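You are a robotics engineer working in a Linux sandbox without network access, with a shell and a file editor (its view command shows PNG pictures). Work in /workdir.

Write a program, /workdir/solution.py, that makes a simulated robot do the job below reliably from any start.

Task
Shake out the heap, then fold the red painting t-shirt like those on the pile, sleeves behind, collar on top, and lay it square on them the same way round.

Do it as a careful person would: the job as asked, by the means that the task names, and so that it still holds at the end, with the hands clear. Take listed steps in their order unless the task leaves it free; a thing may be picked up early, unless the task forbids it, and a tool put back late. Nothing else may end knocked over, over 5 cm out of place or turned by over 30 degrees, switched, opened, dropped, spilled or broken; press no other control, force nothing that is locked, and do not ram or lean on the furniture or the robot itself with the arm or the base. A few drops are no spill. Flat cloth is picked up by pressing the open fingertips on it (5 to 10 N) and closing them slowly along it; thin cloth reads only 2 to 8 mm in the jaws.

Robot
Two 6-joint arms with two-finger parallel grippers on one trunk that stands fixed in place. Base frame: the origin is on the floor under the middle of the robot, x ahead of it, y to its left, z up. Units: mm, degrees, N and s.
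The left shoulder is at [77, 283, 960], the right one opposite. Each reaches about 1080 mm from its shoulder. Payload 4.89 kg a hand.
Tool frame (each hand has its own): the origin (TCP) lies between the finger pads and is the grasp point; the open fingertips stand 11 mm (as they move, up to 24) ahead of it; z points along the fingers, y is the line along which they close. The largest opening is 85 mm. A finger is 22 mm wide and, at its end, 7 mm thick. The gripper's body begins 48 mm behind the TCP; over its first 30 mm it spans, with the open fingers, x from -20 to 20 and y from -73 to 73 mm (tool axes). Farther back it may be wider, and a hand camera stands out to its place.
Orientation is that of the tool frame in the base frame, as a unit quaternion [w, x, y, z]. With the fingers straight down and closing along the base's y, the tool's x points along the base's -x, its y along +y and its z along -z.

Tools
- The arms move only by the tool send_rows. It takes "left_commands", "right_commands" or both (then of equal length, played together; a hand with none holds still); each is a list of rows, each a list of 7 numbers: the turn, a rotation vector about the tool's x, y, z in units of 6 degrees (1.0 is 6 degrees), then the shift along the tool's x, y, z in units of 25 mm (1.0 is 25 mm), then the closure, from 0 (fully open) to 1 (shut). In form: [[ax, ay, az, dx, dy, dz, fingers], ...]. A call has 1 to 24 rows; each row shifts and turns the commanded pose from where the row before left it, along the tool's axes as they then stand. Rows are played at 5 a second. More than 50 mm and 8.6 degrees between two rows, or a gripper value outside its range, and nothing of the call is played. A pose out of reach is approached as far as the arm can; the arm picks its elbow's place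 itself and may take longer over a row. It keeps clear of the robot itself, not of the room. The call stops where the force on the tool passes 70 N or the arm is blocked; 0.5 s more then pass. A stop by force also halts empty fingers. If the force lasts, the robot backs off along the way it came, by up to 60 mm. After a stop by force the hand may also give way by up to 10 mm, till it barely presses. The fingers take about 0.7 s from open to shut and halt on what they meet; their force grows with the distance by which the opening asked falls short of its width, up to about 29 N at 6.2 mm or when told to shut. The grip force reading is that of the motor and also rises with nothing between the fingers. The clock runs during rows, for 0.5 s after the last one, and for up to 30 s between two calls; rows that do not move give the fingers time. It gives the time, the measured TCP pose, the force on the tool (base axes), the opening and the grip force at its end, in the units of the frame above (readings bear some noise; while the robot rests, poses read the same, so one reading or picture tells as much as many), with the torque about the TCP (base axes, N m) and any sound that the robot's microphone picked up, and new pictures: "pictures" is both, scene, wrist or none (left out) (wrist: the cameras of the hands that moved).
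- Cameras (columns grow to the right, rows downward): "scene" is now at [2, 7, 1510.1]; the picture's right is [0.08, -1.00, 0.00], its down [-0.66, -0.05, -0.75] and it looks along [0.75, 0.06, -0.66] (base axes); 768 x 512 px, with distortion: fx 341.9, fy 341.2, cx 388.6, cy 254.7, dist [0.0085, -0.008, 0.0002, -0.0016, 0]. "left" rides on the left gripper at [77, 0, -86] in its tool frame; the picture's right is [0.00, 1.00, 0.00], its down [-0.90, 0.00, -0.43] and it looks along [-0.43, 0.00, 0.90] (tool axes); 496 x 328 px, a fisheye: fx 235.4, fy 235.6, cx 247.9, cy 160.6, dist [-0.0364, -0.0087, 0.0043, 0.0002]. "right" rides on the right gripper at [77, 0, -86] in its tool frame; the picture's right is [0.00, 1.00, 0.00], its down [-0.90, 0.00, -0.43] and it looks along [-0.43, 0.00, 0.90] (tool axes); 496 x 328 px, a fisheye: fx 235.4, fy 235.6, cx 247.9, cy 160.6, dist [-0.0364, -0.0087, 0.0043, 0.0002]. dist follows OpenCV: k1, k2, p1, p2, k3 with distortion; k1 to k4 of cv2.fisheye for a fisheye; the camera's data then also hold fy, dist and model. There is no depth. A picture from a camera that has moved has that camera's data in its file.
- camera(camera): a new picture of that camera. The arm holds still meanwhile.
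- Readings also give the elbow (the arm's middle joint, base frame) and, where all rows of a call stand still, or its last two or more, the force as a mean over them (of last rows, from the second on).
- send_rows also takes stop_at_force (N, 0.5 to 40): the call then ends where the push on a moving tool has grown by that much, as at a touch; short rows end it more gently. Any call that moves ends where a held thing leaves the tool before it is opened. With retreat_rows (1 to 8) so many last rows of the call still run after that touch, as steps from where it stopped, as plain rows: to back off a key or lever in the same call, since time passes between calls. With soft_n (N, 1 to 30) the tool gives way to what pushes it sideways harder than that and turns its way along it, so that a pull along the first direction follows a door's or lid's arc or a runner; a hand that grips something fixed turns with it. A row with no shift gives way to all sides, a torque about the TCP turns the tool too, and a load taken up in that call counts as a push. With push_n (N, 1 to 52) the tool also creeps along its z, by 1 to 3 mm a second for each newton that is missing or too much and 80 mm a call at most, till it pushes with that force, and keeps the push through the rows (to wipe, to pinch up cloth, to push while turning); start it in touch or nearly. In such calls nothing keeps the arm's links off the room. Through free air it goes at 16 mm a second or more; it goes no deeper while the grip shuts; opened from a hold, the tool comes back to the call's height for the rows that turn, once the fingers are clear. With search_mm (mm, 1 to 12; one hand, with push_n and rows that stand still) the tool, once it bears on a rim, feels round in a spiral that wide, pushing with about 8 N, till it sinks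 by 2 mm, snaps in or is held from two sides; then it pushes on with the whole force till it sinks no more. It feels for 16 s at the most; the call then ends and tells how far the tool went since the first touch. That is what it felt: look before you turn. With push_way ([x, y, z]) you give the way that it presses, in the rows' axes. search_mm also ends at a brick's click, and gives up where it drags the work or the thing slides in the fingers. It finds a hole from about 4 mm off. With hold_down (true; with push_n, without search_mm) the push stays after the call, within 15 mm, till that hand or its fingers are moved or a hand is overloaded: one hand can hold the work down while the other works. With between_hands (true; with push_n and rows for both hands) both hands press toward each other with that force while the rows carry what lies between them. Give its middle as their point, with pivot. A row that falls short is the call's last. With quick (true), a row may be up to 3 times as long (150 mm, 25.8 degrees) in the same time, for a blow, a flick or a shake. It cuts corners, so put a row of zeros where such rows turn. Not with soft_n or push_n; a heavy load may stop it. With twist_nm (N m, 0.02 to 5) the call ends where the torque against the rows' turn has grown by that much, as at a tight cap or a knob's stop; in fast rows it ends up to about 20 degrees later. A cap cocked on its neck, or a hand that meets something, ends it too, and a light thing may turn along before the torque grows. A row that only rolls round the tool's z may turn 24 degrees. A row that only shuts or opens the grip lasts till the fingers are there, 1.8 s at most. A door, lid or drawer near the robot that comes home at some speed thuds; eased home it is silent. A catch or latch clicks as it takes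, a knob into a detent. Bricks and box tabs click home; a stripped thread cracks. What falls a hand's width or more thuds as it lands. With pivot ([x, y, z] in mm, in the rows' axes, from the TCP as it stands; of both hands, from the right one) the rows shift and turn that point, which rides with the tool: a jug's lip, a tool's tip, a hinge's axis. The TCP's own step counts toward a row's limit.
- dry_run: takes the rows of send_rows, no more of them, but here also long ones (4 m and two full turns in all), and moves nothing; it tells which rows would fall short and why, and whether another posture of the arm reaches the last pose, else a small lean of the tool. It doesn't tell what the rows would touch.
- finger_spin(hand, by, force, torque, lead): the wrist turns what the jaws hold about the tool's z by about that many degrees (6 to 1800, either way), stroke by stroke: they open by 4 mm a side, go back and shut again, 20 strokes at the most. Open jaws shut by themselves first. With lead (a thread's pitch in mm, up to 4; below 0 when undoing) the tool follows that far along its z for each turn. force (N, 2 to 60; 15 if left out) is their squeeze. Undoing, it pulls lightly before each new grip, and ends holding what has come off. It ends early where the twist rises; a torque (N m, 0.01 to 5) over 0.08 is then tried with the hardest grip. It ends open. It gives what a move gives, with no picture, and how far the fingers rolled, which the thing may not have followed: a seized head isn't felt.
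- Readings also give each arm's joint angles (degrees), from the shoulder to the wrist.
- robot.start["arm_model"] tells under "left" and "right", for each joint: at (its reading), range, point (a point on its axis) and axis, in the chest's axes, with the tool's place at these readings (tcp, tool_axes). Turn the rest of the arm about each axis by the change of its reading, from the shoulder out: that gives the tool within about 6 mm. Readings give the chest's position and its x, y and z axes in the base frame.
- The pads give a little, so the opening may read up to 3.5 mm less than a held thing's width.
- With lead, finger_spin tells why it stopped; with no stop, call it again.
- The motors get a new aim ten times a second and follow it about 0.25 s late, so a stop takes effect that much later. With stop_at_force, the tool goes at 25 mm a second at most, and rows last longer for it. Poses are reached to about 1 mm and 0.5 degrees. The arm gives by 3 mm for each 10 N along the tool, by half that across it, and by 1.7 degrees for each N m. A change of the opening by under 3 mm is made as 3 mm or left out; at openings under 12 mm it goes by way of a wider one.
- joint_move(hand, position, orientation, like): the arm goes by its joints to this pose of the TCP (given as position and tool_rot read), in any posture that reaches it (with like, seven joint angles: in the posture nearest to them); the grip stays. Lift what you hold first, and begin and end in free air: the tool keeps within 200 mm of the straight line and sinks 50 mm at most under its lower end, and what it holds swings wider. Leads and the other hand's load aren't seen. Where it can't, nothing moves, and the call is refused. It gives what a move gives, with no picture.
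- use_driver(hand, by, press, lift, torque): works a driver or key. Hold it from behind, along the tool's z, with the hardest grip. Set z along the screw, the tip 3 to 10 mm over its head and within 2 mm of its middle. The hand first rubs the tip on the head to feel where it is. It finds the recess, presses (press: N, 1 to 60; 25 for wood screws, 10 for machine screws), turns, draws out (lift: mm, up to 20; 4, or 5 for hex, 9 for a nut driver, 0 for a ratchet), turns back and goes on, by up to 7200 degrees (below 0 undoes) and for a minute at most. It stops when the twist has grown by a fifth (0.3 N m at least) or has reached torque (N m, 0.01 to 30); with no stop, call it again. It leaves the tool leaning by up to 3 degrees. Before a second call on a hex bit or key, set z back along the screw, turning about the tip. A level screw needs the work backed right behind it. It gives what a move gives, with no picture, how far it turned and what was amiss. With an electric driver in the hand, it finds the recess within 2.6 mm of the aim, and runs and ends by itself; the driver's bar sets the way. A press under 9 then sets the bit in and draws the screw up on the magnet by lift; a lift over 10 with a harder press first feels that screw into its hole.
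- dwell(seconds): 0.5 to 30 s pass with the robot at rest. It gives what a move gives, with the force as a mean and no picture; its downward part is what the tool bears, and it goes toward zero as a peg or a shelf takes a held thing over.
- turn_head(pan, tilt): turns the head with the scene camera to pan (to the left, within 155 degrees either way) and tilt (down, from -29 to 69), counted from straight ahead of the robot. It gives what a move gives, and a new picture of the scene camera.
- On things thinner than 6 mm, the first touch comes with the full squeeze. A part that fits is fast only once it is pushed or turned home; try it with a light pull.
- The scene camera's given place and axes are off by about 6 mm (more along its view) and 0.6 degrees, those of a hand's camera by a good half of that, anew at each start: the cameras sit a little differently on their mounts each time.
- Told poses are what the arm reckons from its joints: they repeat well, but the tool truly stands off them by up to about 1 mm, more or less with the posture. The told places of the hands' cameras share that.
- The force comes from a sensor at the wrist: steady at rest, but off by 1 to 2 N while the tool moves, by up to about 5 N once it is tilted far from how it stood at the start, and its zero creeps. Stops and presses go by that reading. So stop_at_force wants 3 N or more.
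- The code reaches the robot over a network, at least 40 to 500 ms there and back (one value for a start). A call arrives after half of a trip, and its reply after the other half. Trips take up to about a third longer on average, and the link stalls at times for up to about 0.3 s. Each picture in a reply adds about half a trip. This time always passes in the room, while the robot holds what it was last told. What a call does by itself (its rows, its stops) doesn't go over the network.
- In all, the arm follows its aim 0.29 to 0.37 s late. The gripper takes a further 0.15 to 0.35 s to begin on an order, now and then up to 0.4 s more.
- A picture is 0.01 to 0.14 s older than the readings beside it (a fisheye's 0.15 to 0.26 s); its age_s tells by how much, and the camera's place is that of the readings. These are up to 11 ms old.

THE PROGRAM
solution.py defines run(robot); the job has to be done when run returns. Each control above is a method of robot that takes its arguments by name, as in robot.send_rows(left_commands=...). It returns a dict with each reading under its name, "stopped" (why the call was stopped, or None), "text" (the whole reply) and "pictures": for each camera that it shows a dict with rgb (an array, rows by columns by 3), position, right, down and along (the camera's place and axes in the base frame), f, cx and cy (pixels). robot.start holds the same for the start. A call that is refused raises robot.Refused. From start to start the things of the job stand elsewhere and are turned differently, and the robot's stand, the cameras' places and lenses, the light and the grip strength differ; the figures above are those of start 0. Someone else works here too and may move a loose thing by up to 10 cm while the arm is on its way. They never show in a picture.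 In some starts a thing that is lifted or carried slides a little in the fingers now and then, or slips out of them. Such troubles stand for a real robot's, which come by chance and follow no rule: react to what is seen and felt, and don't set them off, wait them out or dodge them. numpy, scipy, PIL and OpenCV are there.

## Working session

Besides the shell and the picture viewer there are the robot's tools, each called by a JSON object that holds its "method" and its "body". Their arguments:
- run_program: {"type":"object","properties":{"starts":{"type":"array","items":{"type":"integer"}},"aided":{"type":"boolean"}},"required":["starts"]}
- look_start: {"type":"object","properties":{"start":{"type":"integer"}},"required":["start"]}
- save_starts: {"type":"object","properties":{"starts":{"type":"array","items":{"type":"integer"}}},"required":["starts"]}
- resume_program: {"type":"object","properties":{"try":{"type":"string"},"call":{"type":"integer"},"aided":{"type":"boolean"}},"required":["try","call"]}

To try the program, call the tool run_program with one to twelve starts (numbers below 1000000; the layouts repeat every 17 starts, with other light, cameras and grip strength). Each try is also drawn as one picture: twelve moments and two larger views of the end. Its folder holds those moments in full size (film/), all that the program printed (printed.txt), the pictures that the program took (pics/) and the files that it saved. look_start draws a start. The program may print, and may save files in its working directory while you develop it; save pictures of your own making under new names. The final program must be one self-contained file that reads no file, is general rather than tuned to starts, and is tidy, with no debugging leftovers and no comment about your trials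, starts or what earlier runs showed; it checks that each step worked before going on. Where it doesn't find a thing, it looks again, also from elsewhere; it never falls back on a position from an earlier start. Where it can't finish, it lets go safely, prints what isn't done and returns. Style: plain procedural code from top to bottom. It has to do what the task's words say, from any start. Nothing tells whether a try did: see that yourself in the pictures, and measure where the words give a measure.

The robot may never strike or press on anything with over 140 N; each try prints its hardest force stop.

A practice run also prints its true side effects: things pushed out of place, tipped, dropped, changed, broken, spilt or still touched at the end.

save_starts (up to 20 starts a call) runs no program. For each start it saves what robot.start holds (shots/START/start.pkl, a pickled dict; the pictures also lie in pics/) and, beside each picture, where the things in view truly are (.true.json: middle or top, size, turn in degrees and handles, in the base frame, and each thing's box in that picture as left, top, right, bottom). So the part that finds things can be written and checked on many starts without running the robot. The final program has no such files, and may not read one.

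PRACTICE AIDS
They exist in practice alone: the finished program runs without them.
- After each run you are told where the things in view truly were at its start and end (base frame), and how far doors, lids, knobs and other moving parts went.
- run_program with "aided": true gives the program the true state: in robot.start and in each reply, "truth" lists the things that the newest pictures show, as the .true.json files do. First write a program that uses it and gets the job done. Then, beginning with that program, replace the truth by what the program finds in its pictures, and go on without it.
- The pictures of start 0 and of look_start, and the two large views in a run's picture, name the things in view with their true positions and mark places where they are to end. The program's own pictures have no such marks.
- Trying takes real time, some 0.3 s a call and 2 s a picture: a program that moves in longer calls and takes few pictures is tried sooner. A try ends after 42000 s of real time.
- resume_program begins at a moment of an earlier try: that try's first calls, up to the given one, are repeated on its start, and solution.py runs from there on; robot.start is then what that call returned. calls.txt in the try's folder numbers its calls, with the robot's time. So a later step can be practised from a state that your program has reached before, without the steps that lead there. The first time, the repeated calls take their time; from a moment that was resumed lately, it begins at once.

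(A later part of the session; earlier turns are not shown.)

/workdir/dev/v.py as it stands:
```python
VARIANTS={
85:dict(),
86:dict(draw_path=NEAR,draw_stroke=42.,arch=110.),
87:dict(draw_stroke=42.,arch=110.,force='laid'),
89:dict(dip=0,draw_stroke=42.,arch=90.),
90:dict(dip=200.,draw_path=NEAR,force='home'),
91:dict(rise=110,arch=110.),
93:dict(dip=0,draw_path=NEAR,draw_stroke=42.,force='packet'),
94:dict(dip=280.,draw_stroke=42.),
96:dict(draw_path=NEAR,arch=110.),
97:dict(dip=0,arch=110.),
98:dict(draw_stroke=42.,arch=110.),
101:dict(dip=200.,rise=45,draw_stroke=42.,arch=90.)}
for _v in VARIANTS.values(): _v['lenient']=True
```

View /tmp/m.png

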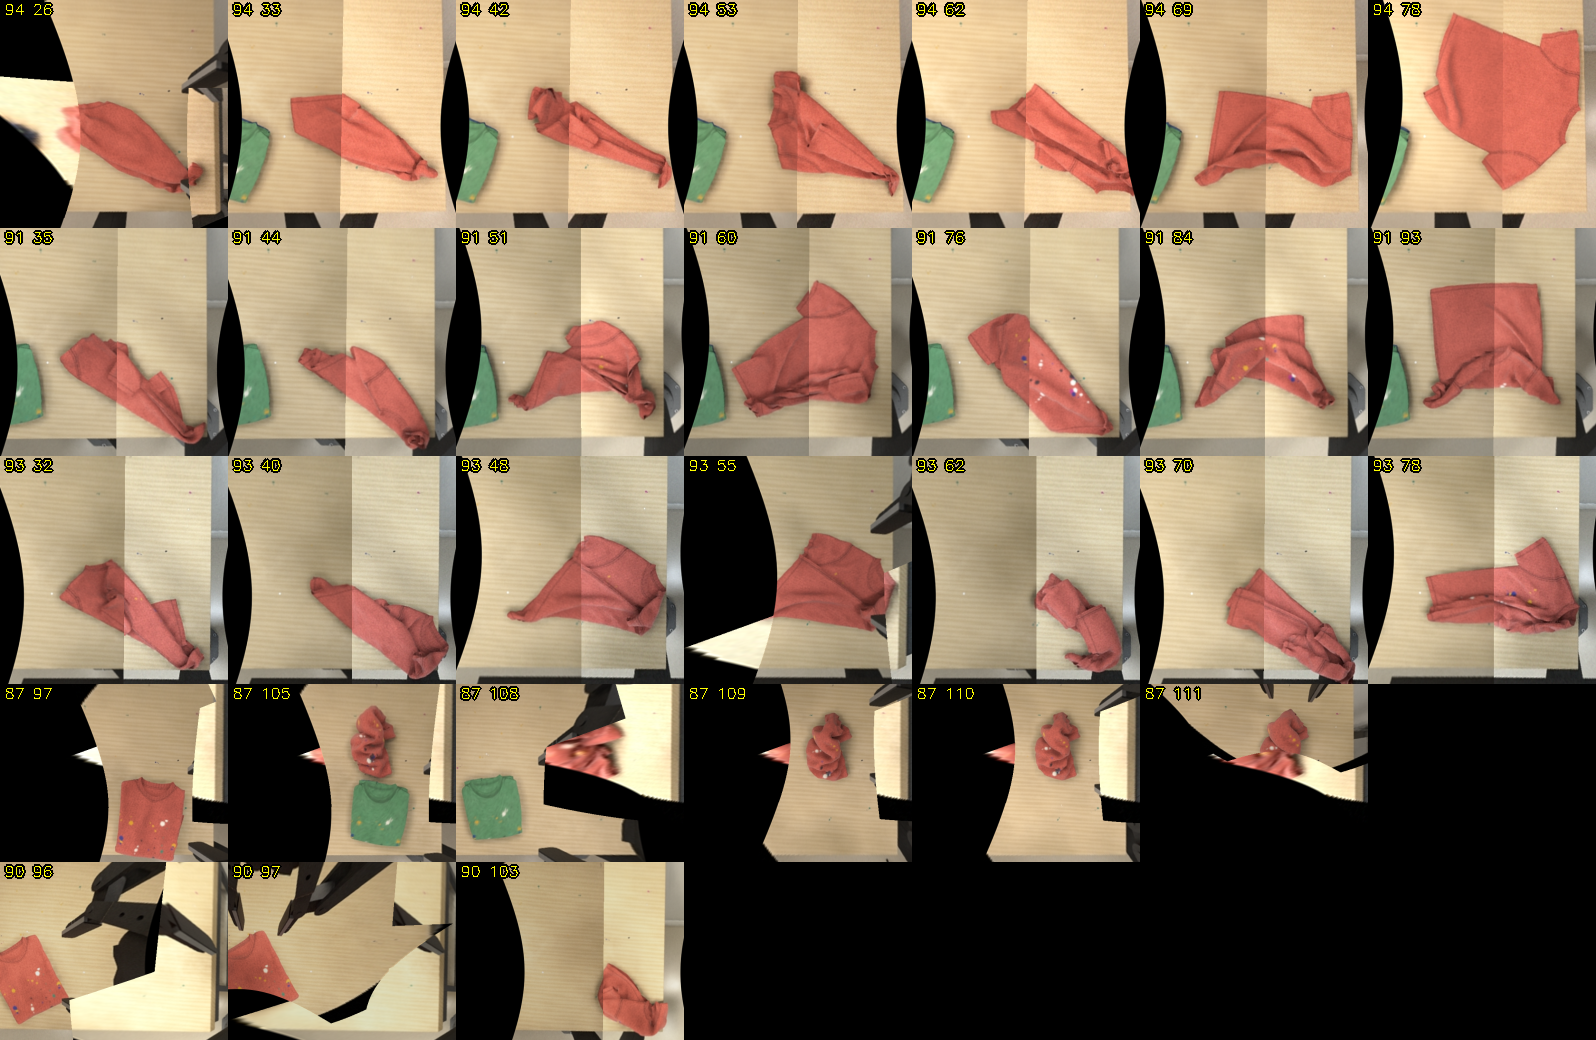

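```bash
cd /workdir/dev; wc -l a_base.py b_see.py c_steps.py z_dev.py v.py; cat a_base.py
```

```text
  304 a_base.py
  249 b_see.py
  756 c_steps.py
   62 z_dev.py
   14 v.py
 1385 total
"""Shake out the red t-shirt, fold it like those on the pile and lay it on them.

Plans are made in the table's frame: the origin is the near right corner of its
top, x runs to the wall, y to the left and z up. Millimetres and degrees.
"""
import cv2
import numpy as np
from scipy.spatial.transform import Rotation, Slerp

HANDS = ('left', 'right')
SIDE = {'left': 1, 'right': -1}
UP = np.array([0.0, 0.0, 1.0])
USUAL_TABLE_HEIGHT = 740.0      # first guess; the top is then felt with a finger
SHELF = (455.0, -15.0, 612.0)   # the arms keep out of the room beyond, left of and above this
GIVE = 0.3                      # how far an arm gives for each newton along its tool
STROKE = 28.0                   # how far the fingers stroke an edge that they have laid down
ATTEMPTS = 4
CELL = 2.0                      # size of a cell in views from above
GRID_X = np.arange(-130.0, 800.0, CELL)
GRID_Y = np.arange(-160.0, 1300.0, CELL)

S = {}                          # the robot, its newest readings, the table's frame


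class Trouble(Exception):
    """A step did not work."""


# ---------------------------------------------------------------- geometry

def way(angle):
    return np.array([np.cos(np.radians(angle)), np.sin(np.radians(angle)), 0.0])


def heading(vector):
    return float(np.degrees(np.arctan2(vector[1], vector[0])))


def wrap(angle):
    return (angle + 180.0) % 360.0 - 180.0


def length(vector):
    return float(np.linalg.norm(vector))


def unit(vector):
    return vector / (length(vector) + 1e-9)


def at(point, z):
    return np.array([point[0], point[1], z], float)


def down(yaw):
    """Fingers straight down, closing along yaw + 90, the camera facing along yaw."""
    return Rotation.from_euler('yz', [180.0, yaw], degrees=True)


def lean(toward, angle):
    """The turn that swings downward fingers toward a heading."""
    return Rotation.from_rotvec(way(toward - 90.0) * np.radians(angle))


def spin(angle):
    return Rotation.from_euler('z', angle, degrees=True)


def set_frame(angle, origin, depth):
    S.update(turn=spin(-angle), origin=np.array(origin, float), wall=depth)
    S['base'] = {hand: in_frame([60.0, 420.0 * SIDE[hand], 960.0]) for hand in HANDS}


def in_frame(point):
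    return S['turn'].apply(np.asarray(point, float) - S['origin'])


# ---------------------------------------------------------------- the arms

def pose(hand):
    w, x, y, z = S['now'][hand + '_tool_rot']
    return in_frame(S['now'][hand + '_position']), S['turn'] * Rotation.from_quat([x, y, z, w])


def split(rot):
    """An orientation as a lean from upright and a yaw."""
    fingers = rot.apply([0, 0, 1])
    tilt = lean(heading(fingers), np.degrees(np.arccos(np.clip(-fingers[2], -1.0, 1.0))))
    return tilt, heading((tilt.inv() * rot).apply([0, 1, 0])) - 90.0


def yaw_of(hand):
    return split(pose(hand)[1])[1]


def easy_yaw(hand, point):
    """The yaw at which the wrist is in the middle of its range."""
    return bearing(hand, point) + SIDE[hand] * np.degrees(np.arcsin(134.0 / max(distance(hand, point), 200.0)))


def bearing(hand, point):
    return heading(point - S['base'][hand])


def distance(hand, point):
    return length((point - S['base'][hand])[:2])


def finger_length(gap):
    """How far the fingertips stand ahead of the TCP at this opening."""
    return 11.0 + 0.935 * (np.sqrt(57.15 ** 2 - (gap / 2 - 4.9) ** 2) - 43.0)


def arm_balls(hand, point, rot):
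    """Balls (x, y, z, radius) that hold the arm in this pose; None if it is out of reach."""
    base, axes = S['base'][hand], rot.as_matrix()
    wrist = point - 242.0 * axes[:, 2] - base
    out = np.hypot(wrist[0], wrist[1])
    if out < 150.0:
        return None
    ahead = way(heading(wrist) + SIDE[hand] * np.degrees(np.arcsin(134.0 / out)))
    across = np.array([-ahead[1], ahead[0], 0.0])
    knuckle = wrist - 100.0 * unit(np.cross(axes[:, 2], across))
    r, z = knuckle @ ahead, knuckle[2]
    bend = (r * r + z * z - 425.0 ** 2 - 392.0 ** 2) / (2 * 425.0 * 392.0)
    if bend > np.cos(np.radians(20.0)):
        return None
    rise = np.arctan2(r, z) - np.arctan2(392.0 * np.sqrt(max(1 - bend ** 2, 0.0)), 425.0 + 392.0 * bend)
    elbow = 425.0 * (ahead * np.sin(rise) + UP * np.cos(rise))
    end = ahead * r + UP * z
    tool = point - base
    balls = [(elbow, 70), (elbow - SIDE[hand] * 138.0 * across, 75), (elbow * 0.67 + end * 0.33, 50),
             (elbow * 0.33 + end * 0.67, 50), (end, 65), (knuckle, 65), (wrist, 68),
             (tool - 165.0 * axes[:, 2], 45), (tool - 90.0 * axes[:, 2], 55), (tool + axes @ [77, 0, -100], 35)]
    return np.array([[*(base + centre), radius] for centre, radius in balls])


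def lean_to_reach(hand, point, rot):
    for angle in range(0, 75, 3):
        if arm_balls(hand, point, lean(bearing(hand, point), angle) * rot) is not None:
            return angle
    raise Trouble('a place is out of reach of the %s arm' % hand)


def kept_clear(hand, point, rot):
    """The nearest place to this one at which the arm stays off the robot, the shelf and the wall."""
    wrist = point - rot.apply([0, 0, 242.0])
    point = point + way(bearing(hand, wrist)) * max((282.0 if point[2] < 100.0 else 250.0) - distance(hand, wrist), 0.0)
    for _ in range(40):
        balls = arm_balls(hand, point, rot)
        if balls is None:
            break
        inside = balls[:, :3] - SHELF
        room = np.linalg.norm(np.minimum(inside, 0.0), axis=1) - balls[:, 3]
        worst = np.argmin(room)
        if np.max(balls[:, 0] + balls[:, 3]) > S['wall'] - 10.0:
            point = point - [8.0, 0.0, 0.0]
        elif room[worst] < 8.0:
            point = point - ([8.0, 0.0, 0.0] if inside[worst, 0] < inside[worst, 2] else [0.0, 0.0, 8.0])
        else:
            break
    return point


def handy_yaw(hand, point, closing):
    """Of the yaws that close along this heading, the one that suits the wrist best."""
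    middle = easy_yaw(hand, point)
    now = middle + wrap(yaw_of(hand) - middle)
    yaws = [middle + wrap(closing + side - middle) for side in (90.0, -90.0)]
    return min(yaws, key=lambda yaw: abs(yaw - now) + 0.3 * abs(yaw - middle) + 999 * (abs(yaw - middle) > 120))


def call(control, **arguments):
    try:
        reply = getattr(S['robot'], control)(**arguments)
    except S['robot'].Refused as refusal:
        S['now'].update(S['robot'].dwell(seconds=0.5))
        raise Trouble('the robot refused a move: %s' % refusal)
    S['now'].update(reply)
    dev_reply(control, arguments, reply)  #dev
    return reply


def between(hand, first, second, count):
    """Evenly spaced poses after the first up to the second; the wrist turns within its range."""
    (tilt, yaw), (last_tilt, last_yaw) = split(first[1]), split(second[1])
    easy, last_easy = easy_yaw(hand, first[0]), easy_yaw(hand, second[0])
    turn = wrap(last_yaw - last_easy) - wrap(yaw - easy) + wrap(last_easy - easy)
    tilts = Slerp([0, 1], Rotation.concatenate([tilt, last_tilt]))
    return [(first[0] + (second[0] - first[0]) * t, tilts(t) * down(yaw + turn * t), second[2])
            for t in np.arange(1, count + 1) / count]


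def rows_needed(hand, first, second, step, turn):
    third = between(hand, first, second, 3)[0][1]
    return int(np.ceil(max(length(second[0] - first[0]) / step,
                           3 * np.degrees((first[1].inv() * third).magnitude()) / turn, 1e-3)))


def commanded(hand):
    """The pose that the next rows start from; a pinch leaves it a little deeper than measured."""
    point, rot = pose(hand)
    return point + rot.apply([0, 0, S['pressed'][hand]]), rot, S['closure'][hand]


def move(*legs, **options):
    """Play legs like dict(left=(point, rot, closure), right=..., step=mm a row, rows=at least).

    What a leg leaves out stays as it is. A tool leans outward where its arm would fall short.
    """
    hands = [hand for hand in HANDS if any(hand in leg for leg in legs)]
    paths = {hand: [commanded(hand)] for hand in hands}
    for leg in legs:
        goals = {}
        for hand in hands:
            given = tuple(leg.get(hand, ())) + (None,) * 3
            goals[hand] = tuple(old if new is None else new for old, new in zip(paths[hand][-1], given))
        step = leg.get('step', 45.0)
        turn = leg.get('turn', np.clip(step / 5.0, 8.0, 24.0))
        count = max([leg.get('rows', 1)] + [rows_needed(hand, paths[hand][-1], goals[hand], step, turn) for hand in hands])
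        for hand in hands:
            paths[hand] += between(hand, paths[hand][-1], goals[hand], count)
    for hand, path in paths.items():
        need = np.array([lean_to_reach(hand, point, rot) for point, rot, _ in path[1:]])
        index = np.arange(len(need))
        need = np.max(need - 6 * abs(index[:, None] - index), axis=1)
        for i, (point, rot, closure) in enumerate(path[1:]):
            rot = lean(bearing(hand, point), need[i]) * rot
            path[i + 1] = (kept_clear(hand, point, rot), rot, closure)
            dev_guard(hand, point, path[i + 1][0], need[i])  #dev
    return play(paths, **options)


def send(rows, pictures='none', **options):
    """Send rows of (turn in degrees, shift in mm, closure), both in the axes of each hand's tool."""
    commands = {hand + '_commands': [[*map(float, turn / 6.0), *map(float, shift / 25.0), float(closure)]
                                     for turn, shift, closure in each] for hand, each in rows.items()}
    if any(length(turn) > 8.5 or length(shift) > 49.7 for each in rows.values() for turn, shift, _ in each):
        options['quick'] = True
    for hand, each in rows.items():
        S['pressed'][hand], S['closure'][hand] = 0.0, each[-1][2]
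    reply = call('send_rows', pictures=pictures, **commands, **options)
    if reply['stopped'] and 'stop_at_force' not in options:
        raise Trouble('a move was stopped: %s' % reply['stopped'])
    return reply


def play(paths, pictures='none', **options):
    """Send the paths in short calls; the last 14 rows go in one, so that a swing keeps its timing."""
    steps = {hand: path[:1] for hand, path in paths.items()}
    for i in range(1, len(next(iter(paths.values())))):
        count = max(rows_needed(hand, path[i - 1], path[i], 149.0, 25.3) for hand, path in paths.items())
        for hand, path in paths.items():
            steps[hand] += between(hand, path[i - 1], path[i], count)
    total = len(next(iter(steps.values())))
    first = 1
    for last in sorted(range(total, 1, -14)):
        rows = {}
        for hand in steps:
            poses = [commanded(hand)] + steps[hand][first:last]
            rows[hand] = [(np.degrees((old[1].inv() * new[1]).as_rotvec()), old[1].inv().apply(new[0] - old[0]), new[2])
                          for old, new in zip(poses, poses[1:])]
        reply = send(rows, pictures if last == total else 'none', **options)
        if reply['stopped']:
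            break
        if any(length(pose(hand)[0] - steps[hand][last - 1][0]) > 20.0 for hand in steps):
            raise Trouble('an arm fell short')
        first = last
    return reply


def closure_for(gap):
    return 1.0 - gap / 85.0


def parked():
    """A place for the right hand beside the table, out of the left arm's way."""
    base = S['base']['right']
    y = min(base[1], -230.0)
    point = np.array([base[0] + np.sqrt(max(420.0 ** 2 - (y - base[1]) ** 2, 0.0)), y, 270.0])
    return point, down(bearing('right', point) + 30.0), 0.0


def looking(hand, point, height, tilt=12.0):
    """The pose in which the hand's camera is over this point, as far as the arm reaches upright."""
    rot = lean(90.0 * SIDE[hand], tilt) * down(-90.0 * SIDE[hand])
    place = at(point, height) - rot.apply([77, 0, -86])
    outward = way(bearing(hand, place))
    place += outward * max(330.0 - distance(hand, place), 0.0)
    while arm_balls(hand, place, rot) is None and distance(hand, place) > 500.0:
        place -= outward * 10.0
    return place, rot, 0.0


def feel_height(point, guess):
    """The height of what lies at this point, felt with the shut left hand."""
    rot = down(-90.0)
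    move(dict(left=(at(point, guess + 150.0), rot, 1.0), step=110), dict(left=(at(point, guess + 50.0),), step=40))
    reply = move(dict(left=(at(point, guess - 5.0),), step=5), stop_at_force=4.0)
    if not reply['stopped']:
        raise Trouble('felt nothing under the hand')
    return pose('left')[0][2] - finger_length(0.0)
```

```bash
cd /workdir/dev; cat b_see.py
```

```text
# ---------------------------------------------------------------- seeing

def tints(rgb):
    """Redness, yellowness and brightness, as logarithms so that shade changes them little."""
    logs = np.log(cv2.GaussianBlur(rgb.astype(np.float32), (0, 0), 0.7) + 6.0)
    return logs[..., 0] - logs[..., 1], logs[..., 1] - logs[..., 2], logs[..., 1]


def is_red(rgb):
    red, yellow, _ = tints(rgb)
    return (red > 0.5) & (red - yellow > 0.3) & (rgb[..., 0] > 25)


def disc(radius):
    size = 2 * int(round(radius / CELL)) + 1
    return cv2.getStructuringElement(cv2.MORPH_ELLIPSE, (size, size))


def morph(mask, operation, radius):
    return cv2.morphologyEx(mask.astype(np.uint8), operation, disc(radius)) > 0


def largest(mask):
    """The largest patch of the mask, with its holes filled."""
    outlines = cv2.findContours(mask.astype(np.uint8), cv2.RETR_EXTERNAL, cv2.CHAIN_APPROX_NONE)[0]
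    patch = np.zeros(mask.shape, np.uint8)
    if outlines:
        cv2.drawContours(patch, [max(outlines, key=cv2.contourArea)], -1, 1, -1)
    return patch > 0


def points(mask):
    return np.stack([GRID_X[rows], GRID_Y[columns], np.zeros(len(rows))], axis=1)


def from_above(picture, level):
    """The picture redrawn on the table's grid, true for things at this height; black where unseen."""
    axes = S['turn'].apply(np.array([picture['right'], picture['down'], picture['along']], float))
    camera = in_frame(picture['position'])
    dx, dy = (GRID_X - camera[0]).astype(np.float32)[:, None], (GRID_Y - camera[1]).astype(np.float32)
    x, y, z = [dx * float(axis[0]) + dy * float(axis[1]) + float((level - camera[2]) * axis[2]) for axis in axes]
    k = [float(value) for value in picture['dist']]
    if picture['model'] == 'fisheye':
        r = np.hypot(x, y) + 1e-6
        t = np.arctan2(r, z)
        t2 = t * t
        scale = t * (1 + t2 * (k[0] + t2 * (k[1] + t2 * (k[2] + t2 * k[3])))) / r
        u, v, seen = x * scale, y * scale, t < 1.05
    else:
        a, b = x / np.maximum(z, 1.0), y / np.maximum(z, 1.0)
        r2 = np.minimum(a * a + b * b, 3.0)
        scale = 1 + r2 * (k[0] + r2 * (k[1] + r2 * k[4]))
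        u = a * scale + 2 * k[2] * a * b + k[3] * (r2 + 2 * a * a)
        v = b * scale + k[2] * (r2 + 2 * b * b) + 2 * k[3] * a * b
        seen = r2 < 3.0
    columns = np.where(seen, picture['f'] * u + picture['cx'], -9).astype(np.float32)
    rows = np.where(seen, picture['fy'] * v + picture['cy'], -9).astype(np.float32)
    return cv2.remap(picture['rgb'], columns, rows, cv2.INTER_LINEAR)


def find_cloth(pictures, level=4.0):
    """The cells that the red shirt covers in any of these pictures."""
    red = np.any([is_red(from_above(picture, level)) for picture in pictures], axis=0)
    cloth = largest(morph(red, cv2.MORPH_CLOSE, 4.0))
    dev_cloth(pictures, level, cloth)  #dev
    if cloth.sum() * CELL ** 2 < 3000.0:
        raise Trouble('the red shirt is not in view')
    S['shirt'] = points(cloth).mean(axis=0)
    return cloth


def find_table(picture):
    """The heading, near right corner and depth of the table under the red heap, or None."""
    heap = largest(is_red(picture['rgb'])).astype(np.uint8)
    if heap.sum() < 300:
        return None
    red, yellow, light = tints(cv2.GaussianBlur(picture['rgb'], (0, 0), 1.2))
    ring = cv2.dilate(heap, np.ones((61, 61), np.uint8)) > cv2.dilate(heap, np.ones((21, 21), np.uint8))
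    ring &= yellow >= np.median(yellow[ring])
    red, yellow, shade = [each - np.median(each[ring]) for each in (red, yellow, light)]
    top = (abs(red) < 0.07) & (yellow > -0.11) & (yellow < 0.15) & (shade > -0.6)
    top &= np.hypot(*np.gradient(cv2.GaussianBlur(light, (0, 0), 1.0))) < 0.016
    top = largest(cv2.morphologyEx(top.astype(np.uint8), cv2.MORPH_OPEN, np.ones((5, 5), np.uint8)))
    top = cv2.dilate(top.astype(np.uint8), np.ones((7, 7), np.uint8))
    if top.sum() < 8000:
        return None
    pixels = cv2.findContours(top, cv2.RETR_EXTERNAL, cv2.CHAIN_APPROX_NONE)[0][0].astype(float)
    lens = np.array([[picture['f'], 0, picture['cx']], [0, picture['fy'], picture['cy']], [0, 0, 1]])
    flat = cv2.undistortPoints(pixels, lens, np.asarray(picture['dist'], float))[:, 0]
    rays = flat[:, :1] * picture['right'] + flat[:, 1:] * picture['down'] + picture['along']
    rim = picture['position'] + rays * (USUAL_TABLE_HEIGHT - picture['position'][2]) / rays[:, 2:]
    fits = []
    for angle in np.arange(-70.0, 30.0, 0.25):
        x, y = rim @ way(angle), rim @ way(angle + 90.0)
        edges = [(x, np.percentile(x, 1)), (x, np.percentile(x, 99)), (y, np.percentile(y, 1))]
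        fits.append((sum(np.sum(abs(values - edge) < 8.0) for values, edge in edges), angle, edges))
    _, angle, edges = max(fits, key=lambda fit: fit[0])
    near, far, right = [np.median(values[abs(values - edge) < 12.0]) for values, edge in edges]
    return angle, at(way(angle) * near + way(angle + 90.0) * right, USUAL_TABLE_HEIGHT), far - near


def rectangle(cells):
    """The middle, heading, length and width of the rectangle that fits these cells best."""
    angle = float(np.degrees(np.angle(-np.sum(((cells - cells.mean(axis=0)) @ [1, 1j, 0]) ** 4)))) / 4
    x, y = [np.percentile(cells @ way(angle + turn), [0.4, 99.6]) for turn in (0.0, 90.0)]
    return way(angle) * x.mean() + way(angle + 90.0) * y.mean(), angle, np.ptp(x) + CELL, np.ptp(y) + CELL


def find_pile(picture, level):
    """The top shirt of the pile: middle, heading of the collar, length and width; or None."""
    view = from_above(picture, level)
    red, yellow, light = tints(view)
    seen = on_table(morph(view.max(axis=2) > 20, cv2.MORPH_ERODE, 4.0))
    if seen.sum() < 9000:
        return None
    foreign = np.hypot(red - np.median(red[seen]), yellow - np.median(yellow[seen])) > 0.3
    dyed = seen & foreign & (np.hypot(red, yellow) > 0.22) & ~is_red(view)
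    pile = largest(morph(dyed, cv2.MORPH_OPEN, 10.0))
    if pile.sum() * CELL ** 2 < 20000.0:
        return None
    tint = np.median(red[pile]), np.median(yellow[pile])
    alike = morph(pile, cv2.MORPH_DILATE, 90.0) & (view.max(axis=2) > 20) & (np.hypot(red - tint[0], yellow - tint[1]) < 0.25)
    top = largest(morph(morph(alike, cv2.MORPH_CLOSE, 6.0), cv2.MORPH_OPEN, 6.0))
    middle, angle, along, across = rectangle(points(top))
    inner = morph(top, cv2.MORPH_ERODE, 12.0) & morph(alike, cv2.MORPH_ERODE, 6.0)
    seams = cv2.morphologyEx(cv2.GaussianBlur(light, (0, 0), 1.5), cv2.MORPH_BLACKHAT, disc(16.0))[inner]
    cells = points(inner) - middle
    ends = []
    for turn in (0.0, 90.0, 180.0, 270.0):
        size = (along, across) if turn % 180.0 == 0 else (across, along)
        neck = (cells @ way(angle + turn) > size[0] / 2 - 85.0) & (abs(cells @ way(angle + turn + 90.0)) < 70.0)
        ends.append((np.mean(seams[neck]) if neck.any() else 0.0, wrap(angle + turn), size))
    _, angle, size = max(ends)
    dev_log('pile', middle.round(), angle, np.round(size), [round(float(e[0]), 3) for e in ends], round(top.sum() * CELL ** 2 / size[0] / size[1], 2))  #dev
    return dict(middle=middle, angle=angle, length=size[0], width=size[1], tint=tint)


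def off_pile(cells):
    """How far these points lie outside the pile's outline; below zero on it."""
    pile = S['pile']
    return np.maximum(abs((cells - pile['middle']) @ way(pile['angle'])) - pile['length'] / 2,
                      abs((cells - pile['middle']) @ way(pile['angle'] + 90.0)) - pile['width'] / 2)


def pile_showing(picture, cloth):
    """The area of the pile's top shirt that shows well outside the red one."""
    view = from_above(picture, S['pile_top'] - 5.0)
    red, yellow, _ = tints(view)
    alike = (view.max(axis=2) > 20) & (np.hypot(red - S['pile']['tint'][0], yellow - S['pile']['tint'][1]) < 0.25)
    return np.sum(alike & morph(cloth, cv2.MORPH_DILATE, 80.0) & ~morph(cloth, cv2.MORPH_DILATE, 14.0)) * CELL ** 2


def beyond(point, angle):
    """The cells that lie beyond this point toward this heading."""
    ahead = way(angle)
    return (GRID_X[:, None] - point[0]) * ahead[0] + (GRID_Y - point[1]) * ahead[1] > 0


def on_table(cloth):
    return cloth & (GRID_X[:, None] > 8.0) & (GRID_Y > 8.0)


def corner(cloth, angle):
    """The cloth's farthest point toward this heading, and the heading in which that part points."""
    cells = points(cloth)
    reach = cells @ way(angle)
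    tip = cells[reach > reach.max() - 4.0].mean(axis=0)
    near = cells[np.linalg.norm(cells - tip, axis=1) < 60.0]
    return tip, heading(tip - near.mean(axis=0))


def loose_end(cloth):
    """The end of the largest part that sticks out of a heap, and its heading."""
    cells = points(cloth)
    body = morph(cloth, cv2.MORPH_OPEN, 50.0)
    lobe = largest(morph(cloth & ~body, cv2.MORPH_OPEN, 8.0))
    if not body.any() or lobe.sum() * CELL ** 2 < 500.0:
        middle = cells.mean(axis=0)
        return corner(cloth, heading(cells[np.argmax(np.linalg.norm(cells - middle, axis=1))] - middle))
    part = points(lobe)
    middle = part.mean(axis=0)
    angle = heading(middle - cells[np.linalg.norm(cells - middle, axis=1) < 110.0].mean(axis=0))
    return middle + way(angle) * np.percentile((part - middle) @ way(angle), 98), angle


def hem_corners(cloth, angle):
    """The left and right corner of a straight, square end toward this heading; or None."""
    left, right = corner(cloth, angle + 45.0)[0], corner(cloth, angle - 45.0)[0]
    width, outward = length(left - right), heading(left - right) - 90.0
    cells = points(cloth) - (left + right) / 2
    cells = cells[cells @ way(outward) > -170.0]
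    inside = np.sum((cells @ way(outward) < 5.0) & (abs(cells @ way(outward + 90.0)) < width / 2 + 5.0))
    match = inside / (len(cells) + width * 170.0 / CELL ** 2 - inside + 1.0)
    dev_log('hem', left.round(), right.round(), round(width), round(match, 2))  #dev
    return (left, right) if width > 285.0 and match > 0.84 else None


def paint_spots(pictures, cloth):
    """How many light spots of paint show on the cloth; they are on the shirt's front."""
    inner = morph(cloth, cv2.MORPH_ERODE, 14.0)
    counts = []
    for picture in pictures:
        view = from_above(picture, 4.0)
        red, light = is_red(view), tints(view)[2]
        if np.sum(inner & red) > 500:
            spots = inner & largest(red) & ~red & (light > np.median(light[inner & red]) + 0.35)
            sizes = cv2.connectedComponentsWithStats(spots.astype(np.uint8))[2][1:, 4] * CELL ** 2
            counts.append(int(np.sum((sizes > 12.0) & (sizes < 900.0))))
    return max(counts, default=0)


def measure(cloth, angle, skip=0.0):
    """A lengthwise cloth that points about this way: the middle of its near end, its heading and
    length, and its left and right edge in slices of 10 mm (distance along, left, right).
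    The share skip of its length, at the near end, has no say in where its middle line runs."""
    cells = points(cloth)
    origin = cells.mean(axis=0)
    for last in (False, False, True):
        along, across = (cells - origin) @ way(angle), (cells - origin) @ way(angle + 90.0)
        middle = along[abs(across) < 80.0]
        near, far = np.percentile(middle, 0.5) - CELL, np.percentile(middle, 99.5) + CELL
        slices = np.array([(x - near, np.max(edge), np.min(edge)) for x in np.arange(near + 15.0, far - 10.0, 10.0)
                           for edge in [across[abs(along - x) < 5.0]] if len(edge)])
        origin = origin + way(angle) * near
        if last:
            return origin, angle, far - near, slices
        slices = slices[int(skip * len(slices)):]
        x, y = slices[:, 0], slices[:, 1:].mean(axis=1)
        i, j = np.triu_indices(len(x), len(x) // 3)
        slope = np.median((y[j] - y[i]) / (x[j] - x[i]))
        origin = origin + way(angle + 90.0) * np.median(y - slope * x)
        angle += np.degrees(np.arctan(slope))


def cloth_shift(picture, cloth, point, level):
    """By how much the outline round this point has to be shifted to match a closer picture,
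    and the share that then still differs."""
    row, column = np.searchsorted(GRID_X, point[0]), np.searchsorted(GRID_Y, point[1])
    close = largest(is_red(from_above(picture, level)))
    wide = np.pad(close, 40)[row + 12:row + 69, column + 12:column + 69].astype(np.float32)
    patch = np.pad(cloth, 40)[row + 20:row + 61, column + 20:column + 61].astype(np.float32)
    steps = np.arange(-8, 9)
    misfit = cv2.matchTemplate(wide, patch, cv2.TM_SQDIFF) / patch.size
    i, j = np.unravel_index(np.argmin(misfit + 0.0007 * (steps[:, None] ** 2 + steps ** 2)), misfit.shape)
    dev_log('shift', steps[i] * CELL, steps[j] * CELL, round(float(misfit[i, j]), 3))  #dev
    return np.array([steps[i], steps[j], 0.0]) * CELL, misfit[i, j]
```

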